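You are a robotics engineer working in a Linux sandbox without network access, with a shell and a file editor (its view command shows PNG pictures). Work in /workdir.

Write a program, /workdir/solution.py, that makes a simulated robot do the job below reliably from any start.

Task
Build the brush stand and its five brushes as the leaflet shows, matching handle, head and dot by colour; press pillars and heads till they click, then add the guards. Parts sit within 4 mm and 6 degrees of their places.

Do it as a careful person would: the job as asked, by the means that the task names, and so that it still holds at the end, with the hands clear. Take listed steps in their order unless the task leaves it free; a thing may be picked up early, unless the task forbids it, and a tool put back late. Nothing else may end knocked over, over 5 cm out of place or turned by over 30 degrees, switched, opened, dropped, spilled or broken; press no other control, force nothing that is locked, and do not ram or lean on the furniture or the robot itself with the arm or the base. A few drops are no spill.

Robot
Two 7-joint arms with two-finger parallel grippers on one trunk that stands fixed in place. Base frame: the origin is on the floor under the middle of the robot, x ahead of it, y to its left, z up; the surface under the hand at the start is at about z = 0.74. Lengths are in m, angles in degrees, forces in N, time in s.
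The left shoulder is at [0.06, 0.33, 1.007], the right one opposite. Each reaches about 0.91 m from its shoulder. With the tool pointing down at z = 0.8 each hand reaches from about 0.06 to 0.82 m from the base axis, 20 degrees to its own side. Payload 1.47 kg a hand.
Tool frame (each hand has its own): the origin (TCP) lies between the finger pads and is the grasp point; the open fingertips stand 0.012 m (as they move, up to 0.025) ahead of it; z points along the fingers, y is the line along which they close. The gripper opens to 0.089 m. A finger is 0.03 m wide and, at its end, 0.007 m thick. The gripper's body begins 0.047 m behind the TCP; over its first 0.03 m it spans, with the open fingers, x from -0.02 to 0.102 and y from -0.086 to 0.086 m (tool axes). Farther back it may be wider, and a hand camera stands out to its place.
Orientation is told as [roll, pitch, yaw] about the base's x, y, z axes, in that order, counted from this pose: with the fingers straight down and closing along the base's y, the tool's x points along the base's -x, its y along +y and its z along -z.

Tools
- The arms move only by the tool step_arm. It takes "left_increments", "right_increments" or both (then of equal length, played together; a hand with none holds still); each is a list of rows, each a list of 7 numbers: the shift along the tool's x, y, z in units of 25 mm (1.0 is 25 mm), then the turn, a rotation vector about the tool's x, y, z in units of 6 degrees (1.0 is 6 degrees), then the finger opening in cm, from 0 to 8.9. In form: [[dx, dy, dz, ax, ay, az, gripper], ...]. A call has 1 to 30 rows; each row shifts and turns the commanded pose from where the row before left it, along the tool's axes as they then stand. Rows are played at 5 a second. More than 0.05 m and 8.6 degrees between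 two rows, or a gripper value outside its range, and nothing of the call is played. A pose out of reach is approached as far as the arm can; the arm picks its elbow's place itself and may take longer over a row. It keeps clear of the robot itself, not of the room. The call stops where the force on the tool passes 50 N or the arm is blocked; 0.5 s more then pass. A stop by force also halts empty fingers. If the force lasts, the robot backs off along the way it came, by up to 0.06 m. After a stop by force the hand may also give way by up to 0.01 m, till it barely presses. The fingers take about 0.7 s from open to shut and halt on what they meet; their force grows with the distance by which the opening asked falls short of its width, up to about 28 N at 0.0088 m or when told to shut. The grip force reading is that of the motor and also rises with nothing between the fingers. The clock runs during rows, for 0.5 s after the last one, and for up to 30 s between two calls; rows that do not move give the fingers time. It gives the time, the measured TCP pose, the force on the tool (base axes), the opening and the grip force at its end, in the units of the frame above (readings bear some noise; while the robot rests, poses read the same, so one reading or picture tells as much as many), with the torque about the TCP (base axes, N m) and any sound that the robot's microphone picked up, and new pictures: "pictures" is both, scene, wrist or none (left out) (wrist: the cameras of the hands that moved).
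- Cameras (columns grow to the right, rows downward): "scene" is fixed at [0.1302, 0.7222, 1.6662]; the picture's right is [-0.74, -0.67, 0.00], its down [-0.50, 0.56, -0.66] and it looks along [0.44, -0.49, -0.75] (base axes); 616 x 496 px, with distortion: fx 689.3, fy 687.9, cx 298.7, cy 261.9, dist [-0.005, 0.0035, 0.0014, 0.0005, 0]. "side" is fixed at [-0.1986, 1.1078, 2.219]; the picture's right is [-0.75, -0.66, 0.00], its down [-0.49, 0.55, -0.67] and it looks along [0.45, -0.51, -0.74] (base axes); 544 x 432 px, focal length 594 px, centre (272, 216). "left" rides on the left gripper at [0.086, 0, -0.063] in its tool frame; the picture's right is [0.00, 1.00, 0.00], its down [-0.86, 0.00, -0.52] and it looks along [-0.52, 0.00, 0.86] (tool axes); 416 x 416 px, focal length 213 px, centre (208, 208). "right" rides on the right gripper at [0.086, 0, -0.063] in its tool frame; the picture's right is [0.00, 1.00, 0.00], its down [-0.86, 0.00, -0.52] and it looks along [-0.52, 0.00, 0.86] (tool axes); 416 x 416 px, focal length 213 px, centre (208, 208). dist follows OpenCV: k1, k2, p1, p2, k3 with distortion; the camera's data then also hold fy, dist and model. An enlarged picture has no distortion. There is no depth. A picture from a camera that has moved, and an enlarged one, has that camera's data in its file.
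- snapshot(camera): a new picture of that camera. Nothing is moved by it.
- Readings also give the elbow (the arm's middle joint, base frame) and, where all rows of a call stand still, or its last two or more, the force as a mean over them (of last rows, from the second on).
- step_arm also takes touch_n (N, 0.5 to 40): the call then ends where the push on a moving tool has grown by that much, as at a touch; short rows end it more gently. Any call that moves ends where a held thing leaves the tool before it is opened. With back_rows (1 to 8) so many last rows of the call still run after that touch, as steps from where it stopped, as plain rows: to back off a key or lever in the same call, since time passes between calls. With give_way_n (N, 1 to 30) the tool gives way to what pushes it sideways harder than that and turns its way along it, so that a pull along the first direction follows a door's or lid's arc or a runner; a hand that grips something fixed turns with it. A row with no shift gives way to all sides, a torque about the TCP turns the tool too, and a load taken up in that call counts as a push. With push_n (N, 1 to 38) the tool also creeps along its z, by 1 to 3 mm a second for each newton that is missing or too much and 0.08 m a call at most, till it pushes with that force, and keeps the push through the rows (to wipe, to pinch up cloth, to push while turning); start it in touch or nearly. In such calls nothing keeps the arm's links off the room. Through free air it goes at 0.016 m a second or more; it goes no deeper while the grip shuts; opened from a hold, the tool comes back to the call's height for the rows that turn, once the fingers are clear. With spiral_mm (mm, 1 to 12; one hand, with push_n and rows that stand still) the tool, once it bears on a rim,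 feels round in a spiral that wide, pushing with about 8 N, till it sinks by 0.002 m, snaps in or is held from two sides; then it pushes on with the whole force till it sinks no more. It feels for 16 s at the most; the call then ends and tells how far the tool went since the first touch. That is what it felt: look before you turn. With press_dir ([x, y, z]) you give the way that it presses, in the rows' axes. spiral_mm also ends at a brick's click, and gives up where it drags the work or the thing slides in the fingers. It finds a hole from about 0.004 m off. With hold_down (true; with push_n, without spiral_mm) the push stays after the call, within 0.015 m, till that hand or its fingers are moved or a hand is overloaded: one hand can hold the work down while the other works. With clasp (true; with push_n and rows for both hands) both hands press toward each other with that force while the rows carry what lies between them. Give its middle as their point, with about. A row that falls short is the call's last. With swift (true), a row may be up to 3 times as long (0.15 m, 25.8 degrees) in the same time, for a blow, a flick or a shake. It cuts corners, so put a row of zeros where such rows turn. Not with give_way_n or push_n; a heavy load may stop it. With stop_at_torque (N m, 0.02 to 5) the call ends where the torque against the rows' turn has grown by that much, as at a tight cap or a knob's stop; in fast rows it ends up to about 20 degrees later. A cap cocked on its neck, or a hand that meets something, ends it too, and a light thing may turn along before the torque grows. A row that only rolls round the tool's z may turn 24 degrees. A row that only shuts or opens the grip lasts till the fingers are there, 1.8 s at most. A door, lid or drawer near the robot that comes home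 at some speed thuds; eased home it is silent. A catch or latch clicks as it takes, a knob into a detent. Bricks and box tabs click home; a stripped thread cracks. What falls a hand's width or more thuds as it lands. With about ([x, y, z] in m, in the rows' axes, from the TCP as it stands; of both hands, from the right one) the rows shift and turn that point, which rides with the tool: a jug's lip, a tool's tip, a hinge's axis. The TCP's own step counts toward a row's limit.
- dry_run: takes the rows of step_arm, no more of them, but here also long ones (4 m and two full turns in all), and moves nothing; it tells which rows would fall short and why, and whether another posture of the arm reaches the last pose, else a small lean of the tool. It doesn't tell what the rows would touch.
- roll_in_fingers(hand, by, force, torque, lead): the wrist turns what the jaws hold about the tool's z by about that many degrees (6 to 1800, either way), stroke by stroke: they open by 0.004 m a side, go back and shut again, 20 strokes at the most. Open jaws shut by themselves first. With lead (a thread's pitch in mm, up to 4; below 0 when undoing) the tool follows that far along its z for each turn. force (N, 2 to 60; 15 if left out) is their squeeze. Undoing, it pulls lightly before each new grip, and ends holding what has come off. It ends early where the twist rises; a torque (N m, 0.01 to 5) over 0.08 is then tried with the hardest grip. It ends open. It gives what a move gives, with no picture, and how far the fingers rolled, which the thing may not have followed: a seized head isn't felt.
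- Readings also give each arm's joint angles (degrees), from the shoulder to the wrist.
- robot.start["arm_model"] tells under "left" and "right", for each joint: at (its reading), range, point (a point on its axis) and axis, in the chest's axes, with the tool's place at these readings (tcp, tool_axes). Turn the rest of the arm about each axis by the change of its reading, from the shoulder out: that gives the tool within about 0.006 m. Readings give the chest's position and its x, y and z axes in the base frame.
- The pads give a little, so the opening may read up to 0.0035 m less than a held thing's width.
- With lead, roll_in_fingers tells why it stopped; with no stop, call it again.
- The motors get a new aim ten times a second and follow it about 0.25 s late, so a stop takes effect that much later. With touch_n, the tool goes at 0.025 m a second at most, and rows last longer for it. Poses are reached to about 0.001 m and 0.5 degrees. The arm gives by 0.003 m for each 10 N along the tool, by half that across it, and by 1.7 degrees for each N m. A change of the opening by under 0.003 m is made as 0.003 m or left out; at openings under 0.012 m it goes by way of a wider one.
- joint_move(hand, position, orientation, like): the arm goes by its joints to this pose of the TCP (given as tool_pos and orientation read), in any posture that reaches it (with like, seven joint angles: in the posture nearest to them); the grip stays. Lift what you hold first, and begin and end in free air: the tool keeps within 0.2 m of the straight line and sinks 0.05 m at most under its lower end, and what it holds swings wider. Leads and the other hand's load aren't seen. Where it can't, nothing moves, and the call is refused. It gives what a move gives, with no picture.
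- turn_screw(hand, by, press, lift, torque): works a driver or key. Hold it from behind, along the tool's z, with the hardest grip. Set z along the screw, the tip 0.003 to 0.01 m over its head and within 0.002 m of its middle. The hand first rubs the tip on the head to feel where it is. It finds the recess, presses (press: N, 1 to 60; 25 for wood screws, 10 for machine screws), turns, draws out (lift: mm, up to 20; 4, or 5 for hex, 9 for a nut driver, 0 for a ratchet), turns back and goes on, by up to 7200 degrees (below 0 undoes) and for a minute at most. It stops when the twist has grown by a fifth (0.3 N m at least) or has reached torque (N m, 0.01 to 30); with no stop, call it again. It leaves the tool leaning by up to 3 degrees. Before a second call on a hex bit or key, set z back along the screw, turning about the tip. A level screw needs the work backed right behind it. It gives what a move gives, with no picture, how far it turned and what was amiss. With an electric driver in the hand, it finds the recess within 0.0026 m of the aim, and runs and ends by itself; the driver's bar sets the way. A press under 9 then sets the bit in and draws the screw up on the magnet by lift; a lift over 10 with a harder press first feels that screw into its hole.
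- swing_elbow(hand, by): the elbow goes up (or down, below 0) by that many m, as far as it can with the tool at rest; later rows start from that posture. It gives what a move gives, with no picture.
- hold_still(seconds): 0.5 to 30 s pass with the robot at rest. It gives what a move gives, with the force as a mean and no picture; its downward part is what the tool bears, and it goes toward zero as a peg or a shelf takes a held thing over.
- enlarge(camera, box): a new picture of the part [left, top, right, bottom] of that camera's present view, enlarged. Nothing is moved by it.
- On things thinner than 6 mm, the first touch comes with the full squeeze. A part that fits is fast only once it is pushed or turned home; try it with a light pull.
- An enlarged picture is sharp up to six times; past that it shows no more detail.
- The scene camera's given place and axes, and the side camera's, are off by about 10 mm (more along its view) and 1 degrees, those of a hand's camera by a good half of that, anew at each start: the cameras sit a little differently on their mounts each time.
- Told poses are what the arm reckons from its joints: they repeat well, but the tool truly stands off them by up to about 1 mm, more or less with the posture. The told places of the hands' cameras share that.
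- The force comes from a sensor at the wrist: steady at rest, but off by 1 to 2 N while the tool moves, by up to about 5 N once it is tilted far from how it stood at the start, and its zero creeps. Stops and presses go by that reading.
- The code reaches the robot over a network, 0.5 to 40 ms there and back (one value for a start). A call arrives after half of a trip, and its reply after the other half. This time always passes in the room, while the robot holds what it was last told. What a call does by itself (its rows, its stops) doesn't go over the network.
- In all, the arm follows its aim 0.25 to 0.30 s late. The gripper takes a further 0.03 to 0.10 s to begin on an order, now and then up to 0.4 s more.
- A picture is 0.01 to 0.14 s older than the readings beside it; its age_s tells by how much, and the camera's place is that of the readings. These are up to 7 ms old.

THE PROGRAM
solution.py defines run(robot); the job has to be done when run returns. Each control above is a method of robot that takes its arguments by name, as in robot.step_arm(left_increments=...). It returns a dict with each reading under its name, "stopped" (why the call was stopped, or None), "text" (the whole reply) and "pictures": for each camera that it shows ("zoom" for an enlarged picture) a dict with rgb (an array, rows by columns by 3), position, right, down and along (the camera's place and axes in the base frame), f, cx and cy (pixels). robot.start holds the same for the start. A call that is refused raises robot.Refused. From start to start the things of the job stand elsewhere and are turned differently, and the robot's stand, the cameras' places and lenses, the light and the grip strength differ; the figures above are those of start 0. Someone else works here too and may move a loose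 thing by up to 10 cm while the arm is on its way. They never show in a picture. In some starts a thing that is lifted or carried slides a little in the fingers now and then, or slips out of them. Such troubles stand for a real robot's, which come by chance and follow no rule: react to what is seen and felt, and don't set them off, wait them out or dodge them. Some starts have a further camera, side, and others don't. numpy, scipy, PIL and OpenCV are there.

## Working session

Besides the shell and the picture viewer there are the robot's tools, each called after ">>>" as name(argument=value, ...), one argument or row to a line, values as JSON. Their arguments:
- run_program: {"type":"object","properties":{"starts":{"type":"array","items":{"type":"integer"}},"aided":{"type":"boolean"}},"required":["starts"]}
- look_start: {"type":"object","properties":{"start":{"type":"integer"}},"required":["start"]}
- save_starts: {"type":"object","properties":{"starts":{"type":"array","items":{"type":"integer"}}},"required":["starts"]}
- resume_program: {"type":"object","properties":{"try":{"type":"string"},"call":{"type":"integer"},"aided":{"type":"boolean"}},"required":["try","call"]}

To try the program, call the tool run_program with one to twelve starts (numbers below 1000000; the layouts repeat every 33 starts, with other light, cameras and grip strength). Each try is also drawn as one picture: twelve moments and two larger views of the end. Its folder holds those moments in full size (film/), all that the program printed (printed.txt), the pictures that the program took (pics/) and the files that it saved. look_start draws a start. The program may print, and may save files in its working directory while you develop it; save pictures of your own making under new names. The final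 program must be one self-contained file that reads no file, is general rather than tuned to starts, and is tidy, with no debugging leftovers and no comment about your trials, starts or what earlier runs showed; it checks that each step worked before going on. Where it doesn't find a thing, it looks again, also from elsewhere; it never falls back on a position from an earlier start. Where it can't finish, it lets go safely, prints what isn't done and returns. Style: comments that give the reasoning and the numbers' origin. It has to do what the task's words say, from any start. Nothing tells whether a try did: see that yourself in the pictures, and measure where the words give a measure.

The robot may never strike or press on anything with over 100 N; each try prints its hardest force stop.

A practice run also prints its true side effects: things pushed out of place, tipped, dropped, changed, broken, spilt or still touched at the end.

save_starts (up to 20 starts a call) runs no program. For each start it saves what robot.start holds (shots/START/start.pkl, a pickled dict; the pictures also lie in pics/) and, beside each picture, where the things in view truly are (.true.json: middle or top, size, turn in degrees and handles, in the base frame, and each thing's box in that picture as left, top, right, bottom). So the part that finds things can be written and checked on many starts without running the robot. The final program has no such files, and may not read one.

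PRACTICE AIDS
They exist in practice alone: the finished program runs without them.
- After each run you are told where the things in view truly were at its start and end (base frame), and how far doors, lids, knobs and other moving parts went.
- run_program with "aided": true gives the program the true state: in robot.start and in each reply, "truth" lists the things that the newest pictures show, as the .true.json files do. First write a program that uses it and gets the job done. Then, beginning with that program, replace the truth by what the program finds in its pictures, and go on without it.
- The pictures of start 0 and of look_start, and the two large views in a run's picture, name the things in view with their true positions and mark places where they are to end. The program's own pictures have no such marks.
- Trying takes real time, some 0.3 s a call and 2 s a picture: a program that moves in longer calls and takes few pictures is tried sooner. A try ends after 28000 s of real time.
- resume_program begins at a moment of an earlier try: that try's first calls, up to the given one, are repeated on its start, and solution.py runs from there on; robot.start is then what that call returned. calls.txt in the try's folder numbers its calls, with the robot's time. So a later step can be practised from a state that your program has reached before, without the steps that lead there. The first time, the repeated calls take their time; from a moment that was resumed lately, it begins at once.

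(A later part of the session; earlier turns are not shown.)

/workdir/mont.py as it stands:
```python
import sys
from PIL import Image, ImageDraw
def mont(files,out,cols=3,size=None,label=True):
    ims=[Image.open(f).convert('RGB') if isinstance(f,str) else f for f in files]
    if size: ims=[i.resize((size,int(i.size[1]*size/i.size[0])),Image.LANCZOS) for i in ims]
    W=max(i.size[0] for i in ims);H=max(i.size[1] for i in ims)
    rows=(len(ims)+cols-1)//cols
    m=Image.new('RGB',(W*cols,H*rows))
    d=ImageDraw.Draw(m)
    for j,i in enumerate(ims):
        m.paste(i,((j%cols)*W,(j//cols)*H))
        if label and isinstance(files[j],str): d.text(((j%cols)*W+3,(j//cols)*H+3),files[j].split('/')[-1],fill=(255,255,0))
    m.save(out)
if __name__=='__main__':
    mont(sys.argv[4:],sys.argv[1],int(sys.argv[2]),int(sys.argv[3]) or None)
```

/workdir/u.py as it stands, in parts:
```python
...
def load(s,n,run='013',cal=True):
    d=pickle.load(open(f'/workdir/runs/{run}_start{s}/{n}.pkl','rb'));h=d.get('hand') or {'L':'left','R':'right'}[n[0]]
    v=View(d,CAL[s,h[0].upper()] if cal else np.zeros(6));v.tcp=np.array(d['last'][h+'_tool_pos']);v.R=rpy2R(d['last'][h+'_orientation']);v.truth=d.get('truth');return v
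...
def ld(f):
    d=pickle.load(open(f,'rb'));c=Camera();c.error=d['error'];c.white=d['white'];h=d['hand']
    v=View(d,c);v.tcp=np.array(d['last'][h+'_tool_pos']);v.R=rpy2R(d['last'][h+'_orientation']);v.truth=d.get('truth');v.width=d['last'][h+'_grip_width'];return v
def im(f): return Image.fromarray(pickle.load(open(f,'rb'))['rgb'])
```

>>> run_program(
  starts=[13,14,16,17,18,20,21,22,23,24,25,26],
  aided=true,
)

```text
start 13: the program ran to its end; ended at 723 s after 532 calls; force stops 0; side effects: none; picture: runs/020_start13/film.png
truly, at the start (base frame, m): brush stand base middle [0.668, 0.044, 0.752], turned 138.0 degrees; holder plate middle [0.732, 0.313, 0.756], turned -102.0 degrees; pink brush handle middle [0.587, 0.343, 0.788], turned -102.0 degrees; clear brush guard middle [0.689, -0.137, 0.764], turned -89.0 degrees; teal brush handle middle [0.566, 0.241, 0.788], turned -102.0 degrees; clear brush guard middle [0.689, -0.189, 0.764], turned -89.0 degrees; yellow brush handle middle [0.608, 0.445, 0.788], turned -102.0 degrees; clear brush guard middle [0.689, -0.241, 0.764], turned -89.0 degrees; purple brush handle middle [0.576, 0.292, 0.788], turned -102.0 degrees; clear brush guard middle [0.69, -0.293, 0.764], turned -89.0 degrees; orange brush handle middle [0.598, 0.394, 0.788], turned -102.0 degrees; clear brush guard middle [0.69, -0.345, 0.764], turned -89.0 degrees; stand pillar middle [0.666, 0.367, 0.766], turned -102.0 degrees; stand pillar middle [0.649, 0.289, 0.766], turned -102.0 degrees; pink blending brush head middle [0.6, -0.294, 0.767], turned -89.0 degrees; teal flat top brush head middle [0.599, -0.138, 0.762], turned -89.0 degrees
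truly, at the end (base frame, m): brush stand base middle [0.567, 0.063, 0.752], turned 118.0 degrees; holder plate middle [0.567, 0.062, 0.795], turned -62.0 degrees; pink brush handle middle [0.602, -0.003, 0.792], turned -132.0 degrees; clear brush guard middle [0.568, 0.062, 0.857], turned -24.0 degrees; teal brush handle middle [0.585, 0.03, 0.792], turned -121.0 degrees; clear brush guard middle [0.534, 0.127, 0.857], turned -24.0 degrees; yellow brush handle middle [0.567, 0.063, 0.792], turned -141.0 degrees; clear brush guard middle [0.55, 0.095, 0.858], turned -20.0 degrees; purple brush handle middle [0.55, 0.096, 0.792], turned -124.0 degrees; clear brush guard middle [0.584, 0.029, 0.857], turned -17.0 degrees; orange brush handle middle [0.533, 0.128, 0.792], turned -133.0 degrees; clear brush guard middle [0.602, -0.004, 0.857], turned -7.0 degrees; stand pillar middle [0.52, 0.151, 0.779], turned -124.0 degrees; stand pillar middle [0.614, -0.026, 0.779], turned -131.0 degrees; pink blending brush head middle [0.602, -0.003, 0.851], turned -13.0 degrees; teal flat top brush head middle [0.584, 0.03, 0.846], turned -28.0 degrees
19guards the guard is not where it was seen
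The brush stand is built.

start 14: the program ran to its end; ended at 733 s after 526 calls; force stops 0; side effects: none; picture: runs/020_start14/film.png
truly, at the start (base frame, m): brush stand base middle [0.649, 0.136, 0.752], turned -8.0 degrees; holder plate middle [0.678, 0.477, 0.756], turned -74.0 degrees; pink brush handle middle [0.535, 0.436, 0.788], turned -74.0 degrees; clear brush guard middle [0.612, -0.086, 0.764], turned -80.0 degrees; teal brush handle middle [0.564, 0.336, 0.788], turned -74.0 degrees; clear brush guard middle [0.621, -0.137, 0.764], turned -80.0 degrees; yellow brush handle middle [0.507, 0.536, 0.788], turned -74.0 degrees; clear brush guard middle [0.629, -0.188, 0.764], turned -80.0 degrees; purple brush handle middle [0.55, 0.386, 0.788], turned -74.0 degrees; clear brush guard middle [0.638, -0.24, 0.764], turned -80.0 degrees; orange brush handle middle [0.521, 0.486, 0.788], turned -74.0 degrees; clear brush guard middle [0.647, -0.291, 0.764], turned -80.0 degrees; stand pillar middle [0.594, 0.494, 0.766], turned -74.0 degrees; stand pillar middle [0.616, 0.417, 0.766], turned -74.0 degrees; pink blending brush head middle [0.549, -0.255, 0.767], turned -80.0 degrees; teal flat top brush head middle [0.523, -0.101, 0.762], turned -80.0 degrees
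truly, at the end (base frame, m): brush stand base middle [0.559, 0.086, 0.752], turned -48.0 degrees; holder plate middle [0.559, 0.086, 0.795], turned -47.0 degrees; pink brush handle middle [0.509, 0.14, 0.792], turned -110.0 degrees; clear brush guard middle [0.508, 0.139, 0.857], turned -8.0 degrees; teal brush handle middle [0.534, 0.113, 0.792], turned -100.0 degrees; clear brush guard middle [0.584, 0.059, 0.858], turned -108.0 degrees; yellow brush handle middle [0.559, 0.086, 0.792], turned -123.0 degrees; clear brush guard middle [0.608, 0.032, 0.857], turned -98.0 degrees; purple brush handle middle [0.584, 0.058, 0.792], turned -110.0 degrees; clear brush guard middle [0.559, 0.086, 0.857], turned -99.0 degrees; orange brush handle middle [0.609, 0.032, 0.792], turned -122.0 degrees; clear brush guard middle [0.533, 0.112, 0.857], turned 9.0 degrees; stand pillar middle [0.626, 0.012, 0.779], turned -121.0 degrees; stand pillar middle [0.491, 0.16, 0.779], turned -104.0 degrees; pink blending brush head middle [0.509, 0.14, 0.851], turned 7.0 degrees; teal flat top brush head middle [0.534, 0.113, 0.846], turned -13.0 degrees
22guards the guard is not where it was seen
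The brush stand is built.

start 16: the program ran to its end; ended at 692 s after 508 calls; force stops 1, the hardest at 50 N; side effects: none; picture: runs/020_start16/film.png
truly, at the start (base frame, m): brush stand base middle [0.61, 0.034, 0.752], turned -82.0 degrees; holder plate middle [0.716, 0.318, 0.756], turned -89.0 degrees; pink brush handle middle [0.568, 0.316, 0.788], turned -89.0 degrees; clear brush guard middle [0.645, -0.187, 0.764], turned -89.0 degrees; teal brush handle middle [0.569, 0.212, 0.788], turned -89.0 degrees; clear brush guard middle [0.646, -0.239, 0.764], turned -89.0 degrees; yellow brush handle middle [0.566, 0.42, 0.788], turned -89.0 degrees; clear brush guard middle [0.647, -0.291, 0.764], turned -89.0 degrees; purple brush handle middle [0.568, 0.264, 0.788], turned -89.0 degrees; clear brush guard middle [0.648, -0.343, 0.764], turned -89.0 degrees; orange brush handle middle [0.567, 0.368, 0.788], turned -89.0 degrees; clear brush guard middle [0.648, -0.395, 0.764], turned -89.0 degrees; stand pillar middle [0.639, 0.357, 0.766], turned -89.0 degrees; stand pillar middle [0.64, 0.277, 0.766], turned -89.0 degrees; pink blending brush head middle [0.558, -0.344, 0.767], turned -89.0 degrees; teal flat top brush head middle [0.555, -0.188, 0.762], turned -89.0 degrees
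truly, at the end (base frame, m): brush stand base middle [0.561, 0.035, 0.752], turned -82.0 degrees; holder plate middle [0.561, 0.035, 0.795], turned -82.0 degrees; pink brush handle middle [0.551, 0.109, 0.792], turned -111.0 degrees; clear brush guard middle [0.559, 0.034, 0.858], turned -42.0 degrees; teal brush handle middle [0.556, 0.072, 0.792], turned -104.0 degrees; clear brush guard middle [0.552, 0.109, 0.858], turned -37.0 degrees; yellow brush handle middle [0.56, 0.035, 0.792], turned -122.0 degrees; clear brush guard middle [0.557, 0.071, 0.858], turned -34.0 degrees; purple brush handle middle [0.566, -0.001, 0.792], turned -116.0 degrees; clear brush guard middle [0.567, -0.002, 0.858], turned -30.0 degrees; orange brush handle middle [0.571, -0.038, 0.792], turned -130.0 degrees; clear brush guard middle [0.57, -0.038, 0.858], turned -23.0 degrees; stand pillar middle [0.574, -0.064, 0.779], turned -130.0 degrees; stand pillar middle [0.547, 0.134, 0.779], turned -106.0 degrees; pink blending brush head middle [0.551, 0.109, 0.851], turned -25.0 degrees; teal flat top brush head middle [0.556, 0.072, 0.846], turned -46.0 degrees
The brush stand is built.

start 17: the program ran to its end; ended at 724 s after 518 calls; force stops 0; side effects: none; picture: runs/020_start17/film.png
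truly, at the start (base frame, m): brush stand base middle [0.643, -0.039, 0.752], turned -139.0 degrees; holder plate middle [0.775, 0.249, 0.756], turned -104.0 degrees; pink brush handle middle [0.632, 0.286, 0.788], turned -104.0 degrees; clear brush guard middle [0.746, -0.219, 0.764], turned -98.0 degrees; teal brush handle middle [0.606, 0.185, 0.788], turned -104.0 degrees; clear brush guard middle [0.739, -0.27, 0.764], turned -98.0 degrees; yellow brush handle middle [0.657, 0.386, 0.788], turned -104.0 degrees; clear brush guard middle [0.731, -0.322, 0.764], turned -98.0 degrees; purple brush handle middle [0.619, 0.235, 0.788], turned -104.0 degrees; clear brush guard middle [0.724, -0.373, 0.764], turned -98.0 degrees; orange brush handle middle [0.644, 0.336, 0.788], turned -104.0 degrees; clear brush guard middle [0.717, -0.425, 0.764], turned -98.0 degrees; stand pillar middle [0.711, 0.306, 0.766], turned -104.0 degrees; stand pillar middle [0.691, 0.229, 0.766], turned -104.0 degrees; pink blending brush head middle [0.635, -0.361, 0.767], turned -98.0 degrees; teal flat top brush head middle [0.656, -0.206, 0.762], turned -98.0 degrees
truly, at the end (base frame, m): brush stand base middle [0.563, 0.009, 0.752], turned -89.0 degrees; holder plate middle [0.563, 0.009, 0.795], turned -89.0 degrees; pink brush handle middle [0.562, 0.083, 0.792], turned -126.0 degrees; clear brush guard middle [0.563, 0.009, 0.857], turned -53.0 degrees; teal brush handle middle [0.562, 0.046, 0.792], turned -119.0 degrees; clear brush guard middle [0.562, 0.045, 0.857], turned -51.0 degrees; yellow brush handle middle [0.563, 0.009, 0.792], turned -143.0 degrees; clear brush guard middle [0.563, 0.083, 0.857], turned -45.0 degrees; purple brush handle middle [0.563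, -0.028, 0.792], turned -131.0 degrees; clear brush guard middle [0.563, -0.028, 0.858], turned -43.0 degrees; orange brush handle middle [0.563, -0.065, 0.792], turned -144.0 degrees; clear brush guard middle [0.563, -0.065, 0.858], turned -37.0 degrees; stand pillar middle [0.564, -0.091, 0.779], turned -142.0 degrees; stand pillar middle [0.562, 0.109, 0.779], turned -120.0 degrees; pink blending brush head middle [0.562, 0.083, 0.851], turned -41.0 degrees; teal flat top brush head middle [0.562, 0.046, 0.846], turned -57.0 degrees
The brush stand is built.

start 18: the program ran to its end; ended at 729 s after 527 calls; force stops 0; side effects: none; picture: runs/020_start18/film.png
truly, at the start (base frame, m): brush stand base middle [0.672, 0.035, 0.752], turned -51.0 degrees; holder plate middle [0.768, 0.322, 0.756], turned -89.0 degrees; pink brush handle middle [0.62, 0.32, 0.788], turned -89.0 degrees; clear brush guard middle [0.725, -0.132, 0.764], turned -87.0 degrees; teal brush handle middle [0.622, 0.216, 0.788], turned -89.0 degrees; clear brush guard middle [0.727, -0.184, 0.764], turned -87.0 degrees; yellow brush handle middle [0.619, 0.424, 0.788], turned -89.0 degrees; clear brush guard middle [0.729, -0.236, 0.764], turned -87.0 degrees; purple brush handle middle [0.621, 0.268, 0.788], turned -89.0 degrees; clear brush guard middle [0.732, -0.288, 0.764], turned -87.0 degrees; orange brush handle middle [0.62, 0.372, 0.788], turned -89.0 degrees; clear brush guard middle [0.734, -0.34, 0.764], turned -87.0 degrees; stand pillar middle [0.692, 0.361, 0.766], turned -89.0 degrees; stand pillar middle [0.693, 0.281, 0.766], turned -89.0 degrees; pink blending brush head middle [0.642, -0.292, 0.767], turned -87.0 degrees; teal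 flat top brush head middle [0.635, -0.136, 0.762], turned -87.0 degrees
truly, at the end (base frame, m): brush stand base middle [0.59, 0.034, 0.752], turned -80.0 degrees; holder plate middle [0.59, 0.034, 0.795], turned -80.0 degrees; pink brush handle middle [0.577, 0.107, 0.792], turned -111.0 degrees; clear brush guard middle [0.589, 0.033, 0.857], turned -40.0 degrees; teal brush handle middle [0.584, 0.071, 0.792], turned -104.0 degrees; clear brush guard middle [0.583, 0.07, 0.858], turned -38.0 degrees; yellow brush handle middle [0.59, 0.034, 0.792], turned -127.0 degrees; clear brush guard middle [0.577, 0.106, 0.858], turned -36.0 degrees; purple brush handle middle [0.597, -0.003, 0.792], turned -116.0 degrees; clear brush guard middle [0.596, -0.004, 0.858], turned -30.0 degrees; orange brush handle middle [0.603, -0.039, 0.792], turned -128.0 degrees; clear brush guard middle [0.603, -0.04, 0.858], turned -23.0 degrees; stand pillar middle [0.607, -0.065, 0.779], turned -129.0 degrees; stand pillar middle [0.573, 0.132, 0.779], turned -105.0 degrees; pink blending brush head middle [0.577, 0.106, 0.851], turned -31.0 degrees; teal flat top brush head middle [0.584, 0.07, 0.846], turned -43.0 degrees
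The brush stand is built.

start 20: the program ran to its end; ended at 714 s after 526 calls; force stops 0; side effects: none; picture: runs/020_start20/film.png
truly, at the start (base frame, m): brush stand base middle [0.607, 0.091, 0.752], turned 81.0 degrees; holder plate middle [0.818, 0.398, 0.756], turned -88.0 degrees; pink brush handle middle [0.67, 0.392, 0.788], turned -88.0 degrees; clear brush guard middle [0.751, -0.117, 0.764], turned -89.0 degrees; teal brush handle middle [0.674, 0.289, 0.788], turned -88.0 degrees; clear brush guard middle [0.751, -0.169, 0.764], turned -89.0 degrees; yellow brush handle middle [0.667, 0.496, 0.788], turned -88.0 degrees; clear brush guard middle [0.752, -0.221, 0.764], turned -89.0 degrees; purple brush handle middle [0.672, 0.341, 0.788], turned -88.0 degrees; clear brush guard middle [0.752, -0.273, 0.764], turned -89.0 degrees; orange brush handle middle [0.668, 0.444, 0.788], turned -88.0 degrees; clear brush guard middle [0.753, -0.325, 0.764], turned -89.0 degrees; stand pillar middle [0.741, 0.435, 0.766], turned -88.0 degrees; stand pillar middle [0.744, 0.355, 0.766], turned -88.0 degrees; pink blending brush head middle [0.662, -0.273, 0.767], turned -89.0 degrees; teal flat top brush head middle [0.661, -0.117, 0.762], turned -89.0 degrees
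truly, at the end (base frame, m): brush stand base middle [0.606, 0.051, 0.752], turned 92.0 degrees; holder plate middle [0.607, 0.052, 0.795], turned -89.0 degrees; pink brush handle middle [0.609, -0.022, 0.792], turned -127.0 degrees; clear brush guard middle [0.606, 0.052, 0.857], turned -52.0 degrees; teal brush handle middle [0.608, 0.015, 0.792], turned -113.0 degrees; clear brush guard middle [0.605, 0.125, 0.857], turned -48.0 degrees; yellow brush handle middle [0.606, 0.052, 0.792], turned -131.0 degrees; clear brush guard middle [0.605, 0.088, 0.858], turned -46.0 degrees; purple brush handle middle [0.605, 0.089, 0.792], turned -113.0 degrees; clear brush guard middle [0.607, 0.014, 0.857], turned -42.0 degrees; orange brush handle middle [0.605, 0.125, 0.792], turned -119.0 degrees; clear brush guard middle [0.609, -0.023, 0.857], turned -36.0 degrees; stand pillar middle [0.604, 0.151, 0.779], turned -115.0 degrees; stand pillar middle [0.609, -0.048, 0.779], turned -125.0 degrees; pink blending brush head middle [0.609, -0.022, 0.851], turned -41.0 degrees; teal flat top brush head middle [0.608, 0.015, 0.846], turned -56.0 degrees
The brush stand is built.

start 21: the program ran to its end; ended at 689 s after 516 calls; force stops 0; side effects: none; picture: runs/020_start21/film.png
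truly, at the start (base frame, m): brush stand base middle [0.611, 0.026, 0.752], turned 134.0 degrees; holder plate middle [0.66, 0.321, 0.756], turned -97.0 degrees; pink brush handle middle [0.513, 0.338, 0.788], turned -97.0 degrees; clear brush guard middle [0.608, -0.172, 0.764], turned -86.0 degrees; teal brush handle middle [0.501, 0.235, 0.788], turned -97.0 degrees; clear brush guard middle [0.612, -0.224, 0.764], turned -86.0 degrees; yellow brush handle middle [0.525, 0.442, 0.788], turned -97.0 degrees; clear brush guard middle [0.615, -0.276, 0.764], turned -86.0 degrees; purple brush handle middle [0.507, 0.287, 0.788], turned -97.0 degrees; clear brush guard middle [0.619, -0.328, 0.764], turned -86.0 degrees; orange brush handle middle [0.519, 0.39, 0.788], turned -97.0 degrees; clear brush guard middle [0.623, -0.379, 0.764], turned -86.0 degrees; stand pillar middle [0.589, 0.37, 0.766], turned -97.0 degrees; stand pillar middle [0.58, 0.29, 0.766], turned -97.0 degrees; pink blending brush head middle [0.53, -0.334, 0.767], turned -86.0 degrees; teal flat top brush head middle [0.518, -0.179, 0.762], turned -86.0 degrees
truly, at the end (base frame, m): brush stand base middle [0.548, 0.057, 0.752], turned 134.0 degrees; holder plate middle [0.548, 0.057, 0.795], turned -46.0 degrees; pink brush handle middle [0.6, 0.004, 0.792], turned -129.0 degrees; clear brush guard middle [0.547, 0.057, 0.857], turned -112.0 degrees; teal brush handle middle [0.573, 0.03, 0.792], turned -115.0 degrees; clear brush guard middle [0.574, 0.03, 0.858], turned -107.0 degrees; yellow brush handle middle [0.548, 0.057, 0.792], turned -145.0 degrees; clear brush guard middle [0.6, 0.004, 0.858], turned -100.0 degrees; purple brush handle middle [0.522, 0.084, 0.792],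 turned -120.0 degrees; clear brush guard middle [0.522, 0.084, 0.858], turned -94.0 degrees; orange brush handle middle [0.497, 0.11, 0.792], turned -131.0 degrees; clear brush guard middle [0.497, 0.109, 0.858], turned 14.0 degrees; stand pillar middle [0.479, 0.129, 0.779], turned -127.0 degrees; stand pillar middle [0.618, -0.015, 0.779], turned -124.0 degrees; pink blending brush head middle [0.6, 0.004, 0.851], turned -93.0 degrees; teal flat top brush head middle [0.573, 0.03, 0.846], turned -114.0 degrees
The brush stand is built.

start 22: the program ran to its end; ended at 731 s after 526 calls; force stops 0; side effects: none; picture: runs/020_start22/film.png
truly, at the start (base frame, m): brush stand base middle [0.682, 0.12, 0.752], turned 149.0 degrees; holder plate middle [0.756, 0.405, 0.756], turned -98.0 degrees; pink brush handle middle [0.61, 0.426, 0.788], turned -98.0 degrees; clear brush guard middle [0.669, -0.05, 0.764], turned -92.0 degrees; teal brush handle middle [0.595, 0.323, 0.788], turned -98.0 degrees; clear brush guard middle [0.667, -0.102, 0.764], turned -92.0 degrees; yellow brush handle middle [0.624, 0.529, 0.788], turned -98.0 degrees; clear brush guard middle [0.665, -0.154, 0.764], turned -92.0 degrees; purple brush handle middle [0.602, 0.374, 0.788], turned -98.0 degrees; clear brush guard middle [0.664, -0.206, 0.764], turned -92.0 degrees; orange brush handle middle [0.617, 0.477, 0.788], turned -98.0 degrees; clear brush guard middle [0.662, -0.258, 0.764], turned -92.0 degrees; stand pillar middle [0.686, 0.455, 0.766], turned -98.0 degrees; stand pillar middle [0.675, 0.376, 0.766], turned -98.0 degrees; pink blending brush head middle [0.574, -0.203, 0.767], turned -92.0 degrees; teal flat top brush head middle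 [0.579, -0.047, 0.762], turned -92.0 degrees
truly, at the end (base frame, m): brush stand base middle [0.601, 0.109, 0.752], turned 129.0 degrees; holder plate middle [0.602, 0.109, 0.795], turned -51.0 degrees; pink brush handle middle [0.648, 0.051, 0.792], turned -132.0 degrees; clear brush guard middle [0.649, 0.051, 0.857], turned -125.0 degrees; teal brush handle middle [0.624, 0.08, 0.792], turned -122.0 degrees; clear brush guard middle [0.577, 0.136, 0.857], turned -20.0 degrees; yellow brush handle middle [0.601, 0.109, 0.792], turned -142.0 degrees; clear brush guard middle [0.555, 0.166, 0.858], turned -6.0 degrees; purple brush handle middle [0.578, 0.137, 0.792], turned -123.0 degrees; clear brush guard middle [0.625, 0.08, 0.857], turned -118.0 degrees; orange brush handle middle [0.555, 0.166, 0.792], turned -129.0 degrees; clear brush guard middle [0.601, 0.108, 0.857], turned -10.0 degrees; stand pillar middle [0.538, 0.187, 0.779], turned -126.0 degrees; stand pillar middle [0.664, 0.031, 0.779], turned -128.0 degrees; pink blending brush head middle [0.648, 0.051, 0.851], turned -118.0 degrees; teal flat top brush head middle [0.624, 0.08, 0.846], turned -137.0 degrees
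22guards the guard is not where it was seen
The brush stand is built.

start 23: the program ran to its end; ended at 729 s after 514 calls; force stops 0; side effects: none; picture: runs/020_start23/film.png
truly, at the start (base frame, m): brush stand base middle [0.662, 0.012, 0.752], turned 161.0 degrees; holder plate middle [0.823, 0.25, 0.756], turned -90.0 degrees; pink brush handle middle [0.675, 0.251, 0.788], turned -90.0 degrees; clear brush guard middle [0.707, -0.214, 0.764], turned -85.0 degrees; teal brush handle middle [0.674, 0.147, 0.788], turned -90.0 degrees; clear brush guard middle [0.712, -0.265, 0.764], turned -85.0 degrees; yellow brush handle middle [0.675, 0.355, 0.788], turned -90.0 degrees; clear brush guard middle [0.716, -0.317, 0.764], turned -85.0 degrees; purple brush handle middle [0.674, 0.199, 0.788], turned -90.0 degrees; clear brush guard middle [0.721, -0.369, 0.764], turned -85.0 degrees; orange brush handle middle [0.675, 0.303, 0.788], turned -90.0 degrees; clear brush guard middle [0.726, -0.421, 0.764], turned -85.0 degrees; stand pillar middle [0.747, 0.291, 0.766], turned -90.0 degrees; stand pillar middle [0.746, 0.211, 0.766], turned -90.0 degrees; pink blending brush head middle [0.632, -0.377, 0.767], turned -85.0 degrees; teal flat top brush head middle [0.617, -0.222, 0.762], turned -85.0 degrees
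truly, at the end (base frame, m): brush stand base middle [0.612, -0.027, 0.752], turned 71.0 degrees; holder plate middle [0.612, -0.027, 0.795], turned -109.0 degrees; pink brush handle middle [0.587, -0.097, 0.792], turned -122.0 degrees; clear brush guard middle [0.611, -0.028, 0.857], turned -61.0 degrees; teal brush handle middle [0.6, -0.063, 0.792], turned -109.0 degrees; clear brush guard middle [0.635, 0.042, 0.857], turned -57.0 degrees; yellow brush handle middle [0.612, -0.027, 0.792], turned -125.0 degrees; clear brush guard middle [0.624, 0.008, 0.857], turned -50.0 degrees; purple brush handle middle [0.624, 0.008, 0.792], turned -108.0 degrees; clear brush guard middle [0.587, -0.098, 0.857], turned -48.0 degrees; orange brush handle middle [0.635, 0.042, 0.792], turned -115.0 degrees; clear brush guard middle [0.599, -0.062, 0.857], turned -42.0 degrees; stand pillar middle [0.644, 0.067, 0.779], turned -103.0 degrees; stand pillar middle [0.579, -0.122, 0.779], turned -121.0 degrees; pink blending brush head middle [0.587, -0.097, 0.851], turned -45.0 degrees; teal flat top brush head middle [0.6, -0.063, 0.846], turned -66.0 degrees
The brush stand is built.

start 24: the program ran to its end; ended at 720 s after 528 calls; force stops 0; side effects: none; picture: runs/020_start24/film.png
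truly, at the start (base frame, m): brush stand base middle [0.654, 0.133, 0.752], turned 177.0 degrees; holder plate middle [0.698, 0.399, 0.756], turned -77.0 degrees; pink brush handle middle [0.554, 0.365, 0.788], turned -77.0 degrees; clear brush guard middle [0.617, -0.105, 0.764], turned -83.0 degrees; teal brush handle middle [0.578, 0.263, 0.788], turned -77.0 degrees; clear brush guard middle [0.624, -0.157, 0.764], turned -83.0 degrees; yellow brush handle middle [0.53, 0.466, 0.788], turned -77.0 degrees; clear brush guard middle [0.63, -0.208, 0.764], turned -83.0 degrees; purple brush handle middle [0.566, 0.314, 0.788], turned -77.0 degrees; clear brush guard middle [0.637, -0.26, 0.764], turned -83.0 degrees; orange brush handle middle [0.542, 0.415, 0.788], turned -77.0 degrees; clear brush guard middle [0.643, -0.311, 0.764], turned -83.0 degrees; stand pillar middle [0.615, 0.42, 0.766], turned -77.0 degrees; stand pillar middle [0.633, 0.342, 0.766], turned -77.0 degrees; pink blending brush head middle [0.547, -0.271, 0.767], turned -83.0 degrees; teal flat top brush head middle [0.528, -0.116, 0.762], turned -83.0 degrees
truly, at the end (base frame, m): brush stand base middle [0.553, 0.082, 0.752], turned 136.0 degrees; holder plate middle [0.553, 0.083, 0.795], turned -44.0 degrees; pink brush handle middle [0.606, 0.031, 0.792], turned -109.0 degrees; clear brush guard middle [0.554, 0.083, 0.857], turned -110.0 degrees; teal brush handle middle [0.58, 0.057, 0.792], turned -100.0 degrees; clear brush guard middle [0.58, 0.058, 0.858], turned -109.0 degrees; yellow brush handle middle [0.553, 0.082, 0.792], turned -134.0 degrees; clear brush guard middle [0.605, 0.032, 0.857], turned -102.0 degrees; purple brush handle middle [0.526, 0.108, 0.792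], turned -108.0 degrees; clear brush guard middle [0.527, 0.109, 0.857], turned -96.0 degrees; orange brush handle middle [0.499, 0.133, 0.792], turned -110.0 degrees; clear brush guard middle [0.498, 0.133, 0.858], turned 12.0 degrees; stand pillar middle [0.48, 0.151, 0.779], turned -108.0 degrees; stand pillar middle [0.625, 0.014, 0.779], turned -108.0 degrees; pink blending brush head middle [0.606, 0.031, 0.851], turned -96.0 degrees; teal flat top brush head middle [0.58, 0.057, 0.846], turned -115.0 degrees
The brush stand is built.

start 25: the program ran to its end; ended at 487 s after 370 calls; force stops 0; side effects: none; picture: runs/020_start25/film.png
truly, at the start (base frame, m): brush stand base middle [0.68, 0.097, 0.752], turned 174.0 degrees; holder plate middle [0.772, 0.43, 0.756], turned -76.0 degrees; pink brush handle middle [0.629, 0.393, 0.788], turned -76.0 degrees; clear brush guard middle [0.728, -0.072, 0.764], turned -98.0 degrees; teal brush handle middle [0.654, 0.293, 0.788], turned -76.0 degrees; clear brush guard middle [0.721, -0.123, 0.764], turned -98.0 degrees; yellow brush handle middle [0.603, 0.494, 0.788], turned -76.0 degrees; clear brush guard middle [0.714, -0.175, 0.764], turned -98.0 degrees; purple brush handle middle [0.642, 0.343, 0.788], turned -76.0 degrees; clear brush guard middle [0.706, -0.226, 0.764], turned -98.0 degrees; orange brush handle middle [0.616, 0.444, 0.788], turned -76.0 degrees; clear brush guard middle [0.699, -0.278, 0.764], turned -98.0 degrees; stand pillar middle [0.688, 0.45, 0.766], turned -76.0 degrees; stand pillar middle [0.708, 0.373, 0.766], turned -76.0 degrees; pink blending brush head middle [0.617, -0.214, 0.767], turned -98.0 degrees; teal flat top brush head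 middle [0.639, -0.059, 0.762], turned -98.0 degrees
truly, at the end (base frame, m): brush stand base middle [0.62, 0.087, 0.752], turned 134.0 degrees; holder plate middle [0.62, 0.087, 0.795], turned -46.0 degrees; pink brush handle middle [0.671, 0.034, 0.792], turned -108.0 degrees; clear brush guard middle [0.728, -0.072, 0.764], turned -98.0 degrees; teal brush handle middle [0.645, 0.06, 0.792], turned -97.0 degrees; clear brush guard middle [0.721, -0.123, 0.764], turned -98.0 degrees; yellow brush handle middle [0.619, 0.087, 0.792], turned -116.0 degrees; clear brush guard middle [0.714, -0.175, 0.764], turned -98.0 degrees; purple brush handle middle [0.594, 0.113, 0.792], turned -99.0 degrees; clear brush guard middle [0.706, -0.226, 0.764], turned -98.0 degrees; orange brush handle middle [0.568, 0.14, 0.792], turned -108.0 degrees; clear brush guard middle [0.699, -0.278, 0.764], turned -98.0 degrees; stand pillar middle [0.55, 0.158, 0.779], turned -105.0 degrees; stand pillar middle [0.69, 0.015, 0.779], turned -106.0 degrees; pink blending brush head middle [0.617, -0.214, 0.767], turned -98.0 degrees; teal flat top brush head middle [0.639, -0.059, 0.762], turned -98.0 degrees
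15heads no such head is to be seen
15heads no such head is to be seen
15heads no such head is to be seen
15heads no such head is to be seen
Not done: the heads and all that comes after; no such head is to be seen.

start 26: the program ran to its end; ended at 613 s after 458 calls; force stops 0; side effects: none; picture: runs/020_start26/film.png
truly, at the start (base frame, m): brush stand base middle [0.622, -0.076, 0.752], turned 119.0 degrees; holder plate middle [0.787, 0.226, 0.756], turned -93.0 degrees; pink brush handle middle [0.639, 0.233, 0.788], turned -93.0 degrees; clear brush guard middle [0.699, -0.244, 0.764], turned -89.0 degrees; teal brush handle middle [0.634, 0.129, 0.788], turned -93.0 degrees; clear brush guard middle [0.7, -0.296, 0.764], turned -89.0 degrees; yellow brush handle middle [0.644, 0.337, 0.788], turned -93.0 degrees; clear brush guard middle [0.7, -0.348, 0.764], turned -89.0 degrees; purple brush handle middle [0.637, 0.181, 0.788], turned -93.0 degrees; clear brush guard middle [0.701, -0.4, 0.764], turned -89.0 degrees; orange brush handle middle [0.642, 0.285, 0.788], turned -93.0 degrees; clear brush guard middle [0.701, -0.452, 0.764], turned -89.0 degrees; stand pillar middle [0.713, 0.269, 0.766], turned -93.0 degrees; stand pillar middle [0.709, 0.189, 0.766], turned -93.0 degrees; pink blending brush head middle [0.611, -0.401, 0.767], turned -89.0 degrees; teal flat top brush head middle [0.609, -0.245, 0.762], turned -89.0 degrees
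truly, at the end (base frame, m): brush stand base middle [0.603, -0.045, 0.752], turned 69.0 degrees; holder plate middle [0.603, -0.046, 0.795], turned -111.0 degrees; pink brush handle middle [0.576, -0.114, 0.792], turned -124.0 degrees; clear brush guard middle [0.7, -0.244, 0.764], turned -89.0 degrees; teal brush handle middle [0.589, -0.08, 0.792], turned -112.0 degrees; clear brush guard middle [0.7, -0.296, 0.764], turned -89.0 degrees; yellow brush handle middle [0.602, -0.045, 0.792], turned -128.0 degrees; clear brush guard middle [0.701, -0.348, 0.764], turned -89.0 degrees; purple brush handle middle [0.616, -0.011, 0.792], turned -110.0 degrees; clear brush guard middle [0.701, -0.4, 0.764], turned -90.0 degrees; orange brush handle middle [0.63, 0.023, 0.792], turned -116.0 degrees; clear brush guard middle [0.702, -0.452, 0.764], turned -89.0 degrees; stand pillar middle [0.639, 0.048, 0.779], turned -113.0 degrees; stand pillar middle [0.567, -0.138, 0.779], turned -123.0 degrees; pink blending brush head middle [0.576, -0.114, 0.851], turned -49.0 degrees; teal flat top brush head middle [0.589, -0.08, 0.846], turned -70.0 degrees
17heads the right hand was stopped on its way (out of reach)
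17heads the right hand was stopped on its way (out of reach)
17heads the right hand was stopped on its way (out of reach)
17heads the right hand was stopped on its way (out of reach)
Not done: the heads and all that comes after; the right hand was stopped on its way (out of reach).
```

```bash
cd /workdir; awk '/STEP 13/,0' runs/020_start25/log.txt | grep "FOUND\|FIT find_part\|FIT none\|STEP\|INSERT" | cut -c1-200 | head -16; echo; awk '/STEP 17/,0' runs/020_start26/log.txt | cut -c1-330 | head -24; echo; grep -B12 -A8 "50 N\|passes\|force stop" runs/020_start16/log.txt | cut -c1-200 | head -50
```

```text
STEP 13heads t 362.6
FIT find_part HEAD 0.53 [ 0.6096 -0.264   0.744 ] 0.0 d [-73.2 -90.4   0. ]  [(0.42, 0), (0.39, 103), (0.38, 103), (0.38, 103), (0.37, 103)]
FOUND head [ 0.6096 -0.264   0.744 ] 
INSERT 13heads True gap -1.8
STEP 14heads t 408.3
FIT find_part HEAD 0.31 [ 0.6317 -0.1099  0.744 ] 0.0 d [-51.1  63.7   0. ]  [(0.28, 0)]
FOUND head [ 0.6317 -0.1099  0.744 ] 
INSERT 14heads True gap -2.0
STEP 15heads t 439.9
FIT none HEAD
FIT none HEAD
STEP 15heads t 446.4
FIT none HEAD
FIT none HEAD
STEP 15heads t 459.0
FIT none HEAD

STEP 17heads t 495.9
FIT find_part HEAD 0.37 [ 0.6102 -0.3477  0.744 ] 0.0 d [-60.    3.7   0. ]  [(0.35, 0), (0.23, 2), (0.22, 2)]
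FOUND head [ 0.6102 -0.3477  0.744 ] 
LEAN 0
   378 travel r 499.9 [0.611, -0.3483, 0.831] [0.1, -0.2, 178.3] F [0.2, -0.2, 0.1] w 0.0317  
  LOOK 072_17heads_take_part call 380
FIT take_part HEAD 0.49 [ 0.6102 -0.3492  0.744 ] 0.0 d [ 0.  -1.5  0. ]  
   381 settle r 501.9 [0.6099, -0.3491, 0.8232] [0.0, -0.1, 178.3] F [0.2, -0.3, -0.1] w 0.0317  
   382 lower r 504.3 [0.6104, -0.3491, 0.7808] [0.1, -0.1, 178.3] F [0.2, -0.2, -0.1] w 0.0317  
  lowered 0.3
   383 grip r 505.5 [0.6104, -0.3492, 0.7809] [0.1, -0.1, 178.3] F [0.2, -0.3, 0.0] w 0.0161  
   384 take_part r 506.6 [0.6098, -0.3496, 0.8011] [0.1, -0.1, 178.3] F [0.1, -0.3, -0.2] w 0.0161  
   385 travel r 510.2 [0.6284, 0.0027, 0.9259] [0.1, -0.1, -150.1] F [0.2, -0.3, -0.1] w 0.0161  ['right hand out of reach, approached as far as the arm can: row 14 (row 14: joint 1 at its end (1 is at the shoulder); short by 0.022 m and 2.0 degrees)']
TROUBLE 17heads the right hand was stopped on its way (out of reach)
   386 travel r 513.4 [0.6103, -0.3489, 0.8419] [-0.1, 0.2, 178.2] F [0.0, -0.2, -0.1] w 0.0161  
   387 settle r 514.4 [0.6108, -0.3501, 0.7998] [-0.1, 0.1, 178.1] F [0.2, -0.4, -0.2] w 0.0161  
   388 settle r 515.3 [0.6106, -0.3489, 0.8014] [-0.1, 0.1, 178.1] F [0.4, -0.3, -0.1] w 0.0161  
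   389 lower r 517.0 [0.6108, -0.3492, 0.7838] [-0.1, 0.1, 178.1] F [0.2, -0.3, -0.3] w 0.0161 stopped in row 6 (right hand): the force on the tool changed by as much as was asked; the commanded pose now l 
  lowered 13.0
   390 grip r 518.0 [0.6108, -0.3491, 0.7839] [-0.1, 0.1, 178.1] F [0.3, -0.3, -0.1] w 0.0317  
   391 rise r 519.4 [0.6105, -0.3494, 0.9154] [-0.1, 0.1, 178.1] F [0.2, -0.7, -0.2] w 0.0317  
STEP 17heads t 519.4
   392 travel r 521.3 [0.5695, -0.2607, 1.0203] [-0.1, 20.0, -179.9] F [-0.2, -0.7, 0.3] w 0.0317  
  LOOK 073_17heads_find_part call 394

  lowered 12.1
DOWN 14heads 8.1 off 0.4
   301 press r 412.4 [0.5649, -0.0016, 0.872] [0.2, -0.1, -121.8] F [0.0, 0.1, 3.0] w 0.0157  
   302 press r 413.1 [0.5652, -0.0015, 0.8715] [0.3, 0.0, -121.8] F [0.1, 0.3, 5.5] w 0.0157  
   303 press r 413.9 [0.5657, -0.0018, 0.8709] [0.3, 0.2, -121.8] F [-0.3, 0.3, 9.2] w 0.0157  
   304 press r 414.7 [0.5654, -0.0013, 0.8707] [0.1, 0.0, -121.7] F [-0.1, 0.3, 12.0] w 0.0157  
   305 press r 415.4 [0.5656, -0.0015, 0.8705] [0.1, 0.2, -121.7] F [-0.5, 0.2, 15.6] w 0.0157  
   306 press r 416.2 [0.5657, -0.0008, 0.8701] [0.3, -0.2, -122.2] F [-0.5, -0.3, 19.4] w 0.0157  
   307 press r 416.9 [0.5652, -0.0015, 0.8687] [0.2, 0.2, -121.7] F [0.0, 0.6, 20.8] w 0.0157  
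   308 press r 417.7 [0.5655, -0.0013, 0.8687] [0.2, -0.3, -121.6] F [-0.2, 0.7, 24.2] w 0.0157  
   309 press r 418.5 [0.5656, -0.0012, 0.8683] [0.3, -0.2, -121.6] F [-0.5, 0.3, 27.9] w 0.0157  
   310 press r 419.2 [0.5654, -0.0013, 0.8679] [0.3, 0.4, -122.1] F [-0.8, 0.0, 31.4] w 0.0157  
   311 press r 420.2 [0.5646, -0.0032, 0.8624] [-0.5, -0.6, -122.1] F [-1.3, -0.7, 0.7] w 0.0157 stopped in row 1 (right hand): the force on the tool passed its limit at 50 N (the readings are from af
INSERT 14heads True gap -1.8
   312 grip r 421.2 [0.5645, -0.0029, 0.8635] [-0.2, -0.2, -122.1] F [-0.2, 0.0, -0.5] w 0.0223  
   313 rise r 422.1 [0.5641, -0.003, 0.917] [-0.2, -0.2, -122.1] F [-0.2, 0.1, -0.6] w 0.0223  
  LOOK 063_14heads_fit_part call 315
FIT fit_part HEAD 0.47 [ 0.5648 -0.001   0.828 ] 0.0 d [-0.8 -0.2  0. ]  
STEP 15heads t 423.2
FIT find_part HEAD 0.50 [ 0.5581 -0.395   0.744 ] 0.0 d [ -58.2 -105.2    0. ]  [(0.5, 0), (0.48, 0), (0.47, 0)]
FOUND head [ 0.5581 -0.395   0.744 ] 
```

```bash
cd /workdir && python - <<'E'
from u import *
fs=sorted(glob.glob('runs/020_start25/*13heads_find_part.pkl'))+sorted(glob.glob('runs/020_start25/*01camera_learn_camera.pkl'))[::4]+sorted(glob.glob('runs/020_start26/*17heads_find_part.pkl'))[:2]
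print(fs)
mont([im(f) for f in fs],'tmp/a.png',3)
print(ld(fs[0]).camera.white)
E
```

```text
['runs/020_start25/054_13heads_find_part.pkl', 'runs/020_start25/055_13heads_find_part.pkl', 'runs/020_start25/004_01camera_learn_camera.pkl', 'runs/020_start25/008_01camera_learn_camera.pkl', 'runs/020_start26/073_17heads_find_part.pkl', 'runs/020_start26/074_17heads_find_part.pkl']
[254.47 254.64 254.44]
```

View /workdir/tmp/a.png

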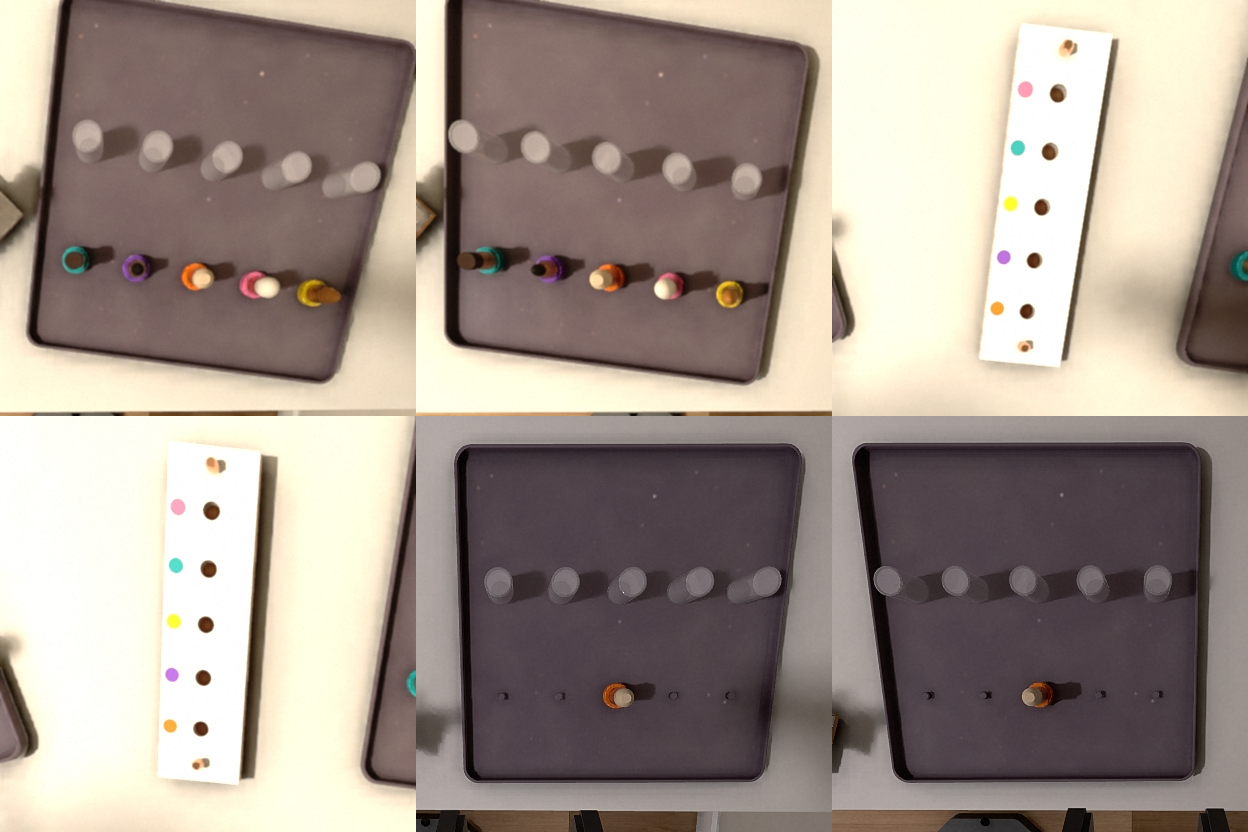

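```bash
cd /workdir && python - <<'E'
from u import *
S=pickle.load(open('shots/0/start.pkl','rb'))
for h in('left','right'): print(h,[j['range'] for j in S['arm_model'][h]['joints']] if 'joints' in S['arm_model'][h] else S['arm_model'][h])
for f in sorted(glob.glob('runs/020_start26/*.pkl')):
    if 'heads' in f and ('target' in f or 'take' in f):
        d=pickle.load(open(f,'rb'));print(f[17:],d['last']['right_joint angles'],d['last']['right_elbow'])
A={'left':[],'right':[]};W=[]
for r in sorted(glob.glob('runs/019_start*')+glob.glob('runs/020_start*')+glob.glob('runs/016_start*')):
    w={}
    for f in sorted(glob.glob(r+'/*.pkl')):
        d=pickle.load(open(f,'rb'));h=d['hand'];A[h].append(d['last'][h+'_joint angles']);w[h]=d['white']
    print(r[5:],w['left'].round(),w['right'].round(),end=' | ')
print()
for h in A: print(h,'\n',np.percentile(A[h],[0,1,50,99,100],axis=0).round())
E
```

```text
left {'at': [-56.77, -14.05, -3.06, 127.96, -0.89, 66.08, 120.61], 'range': [[-175.0, 175.0], [-116.0, 118.0], [-175.0, 175.0], [-3.0, 181.0], [-175.0, 175.0], [-95.0, 178.0], [-175.0, 175.0]], 'point': [[0.06, 0.33, 0.0], [0.06, 0.33, 0.0], [0.021, 0.2705, 0.2842], [0.0465, 0.3146, 0.297], [0.2209, 0.6117, 0.2289], [0.2209, 0.6117, 0.2289], [0.2595, 0.6771, 0.1319]], 'axis': [[0.0, 0.0, -1.0], [-0.8364, 0.548, 0.0], [0.1331, 0.2031, -0.9701], [-0.8637, 0.5039, -0.013], [-0.4652, -0.7869, 0.4055], [-0.8606, 0.5094, 0.0012], [0.0011, -0.0005, 1.0]], 'slides': [False, False, False, False, False, False, False], 'tcp': [0.2593, 0.6772, -0.0179], 'tool_axes': [[-1.0, 0.0003, 0.0011], [0.0003, 1.0, 0.0005], [-0.0011, 0.0005, -1.0]]}
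right {'at': [27.05, -1.88, 5.29, 108.54, 0.16, 73.17, -147.77], 'range': [[-175.0, 175.0], [-116.0, 118.0], [-175.0, 175.0], [-3.0, 181.0], [-175.0, 175.0], [-95.0, 178.0], [-175.0, 175.0]], 'point': [[0.06, -0.33, 0.0], [0.06, -0.33, 0.0], [0.0514, -0.3344, 0.2928], [0.0958, -0.3063, 0.2946], [0.3918, -0.119, 0.2706], [0.3918, -0.119, 0.2706], [0.4563, -0.0782, 0.1738]], 'axis': [[0.0, 0.0, 1.0], [-0.4548, 0.8906, 0.0], [-0.0292, -0.0149, 0.9995], [-0.5349, 0.8449, -0.003], [0.8099, 0.5117, -0.2868], [-0.5342, 0.8453, -0.0003], [0.0025, 0.0012, -1.0]], 'slides': [False, False, False, False, False, False, False], 'tcp': [0.4567, -0.0781, 0.024], 'tool_axes': [[-1.0, -0.0011, -0.0025], [-0.0011, 1.0, 0.0012], [0.0025, 0.0012, -1.0]]}
056_13heads_take_part.pkl [136.8, -32.4, -139.0, 105.7, -26.6, 51.6, 17.5] [0.2218, -0.4352, 1.2331]
058_13heads_see_target.pkl [157.5, -32.1, -125.4, 100.4, -29.3, 63.1, 9.0] [0.2441, -0.3598, 1.2391]
060_14heads_take_part.pkl [149.3, -34.5, -134.2, 105.0, -30.6, 53.5, 20.1] [0.248, -0.3979, 1.228]
062_14heads_see_target.pkl [162.8, -38.5, -124.4, 92.8, -34.0, 67.3, 15.7] [0.2691, -0.3491, 1.2179]
064_15heads_take_part.pkl [129.9, -35.6, -135.7, 102.5, -30.1, 54.2, 19.3] [0.217, -0.4611, 1.2229]
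066_15heads_see_target.pkl [168.7, -44.3, -124.4, 84.6, -37.7, 70.8, 16.4] [0.2902, -0.332, 1.1962]
068_16heads_take_part.pkl [140.5, -35.5, -130.2, 106.0, -33.5, 54.2, 21.9] [0.238, -0.4251, 1.226]
070_16heads_see_target.pkl [174.2, -52.4, -120.8, 73.9, -44.4, 77.2, 22.1] [0.3122, -0.3098, 1.165]
072_17heads_take_part.pkl [128.7, -41.4, -121.1, 105.2, -41.8, 58.4, 26.7] [0.229, -0.4689, 1.2089]
075_17heads_take_part.pkl [117.8, -74.4, -91.3, 102.4, -75.2, 85.5, 41.5] [0.2381, -0.5551, 1.085]
078_17heads_take_part.pkl [117.9, -73.9, -91.8, 102.1, -74.4, 85.0, 41.1] [0.2391, -0.5551, 1.086]
081_17heads_take_part.pkl [118.3, -77.6, -89.2, 101.8, -78.1, 88.2, 41.6] [0.2421, -0.5569, 1.0711]
016_start0 [254. 221. 179.] [253. 230. 205.] | 016_start15 [214. 194. 172.] [246. 227. 206.] | 016_start19 [220. 198. 169.] [238. 223. 198.] | 016_start29 [247. 227. 197.] [223. 197. 170.] | 016_start4 [152. 137. 121.] [225. 208. 183.] | 016_start9 [231. 214. 202.] [167. 153. 143.] | 019_start1 [233. 211. 191.] [239. 225. 204.] | 019_start10 [215. 208. 198.] [250. 234. 223.] | 019_start11 [221. 207. 187.] [204. 200. 186.] | 019_start12 [251. 225. 202.] [237. 215. 194.] | 019_start15 [214. 194. 172.] [245. 227. 206.] | 019_start2 [254. 249. 222.] [244. 218. 193.] | 019_start3 [253. 234. 213.] [206. 188. 171.] | 019_start5 [222. 207. 185.] [204. 187. 165.] | 019_start6 [254. 241. 226.] [246. 231. 224.] | 019_start7 [254. 238. 224.] [233. 215. 201.] | 019_start8 [230. 217. 202.] [232. 224. 208.] | 019_start9 [230. 214. 202.] [170. 156. 145.] | 020_start13 [226. 205. 186.] [221. 200. 180.] | 020_start14 [241. 221. 199.] [237. 229. 214.] | 020_start16 [197. 195. 179.] [213. 191. 167.] | 020_start17 [216. 203. 187.] [242. 225. 202.] | 020_start18 [191. 185. 168.] [248. 221. 193.] | 020_start20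 [248. 222. 204.] [223. 206. 190.] | 020_start21 [226. 214. 192.] [212. 189. 170.] | 020_start22 [241. 221. 204.] [254. 243. 226.] | 020_start23 [227. 208. 184.] [223. 200. 176.] | 020_start24 [194. 173. 148.] [212. 198. 176.] | 020_start25 [234. 216. 192.] [254. 255. 254.] | 020_start26 [253. 239. 232.] [238. 227. 221.] | 
left 
 [[ -41.  -34.  -38.   36.  -49.   14. -102.]
 [ -30.  -22.  -27.   40.  -34.   21.  -92.]
 [  13.   28.   10.   97.   -5.   56.    3.]
 [  45.   66.   43.  136.   17.   74.   84.]
 [  48.   69.   72.  142.   26.   78.   93.]]
right 
 [[ -11.  -78. -139.   34.  -78.   19. -112.]
 [  -3.  -40. -121.   44.  -39.   25.  -61.]
 [  28.   35.    2.   80.   -4.   64.   -2.]
 [ 129.   56.   31.  132.   22.   83.   81.]
 [ 174.   64.   43.  138.   31.   89.   88.]]
```

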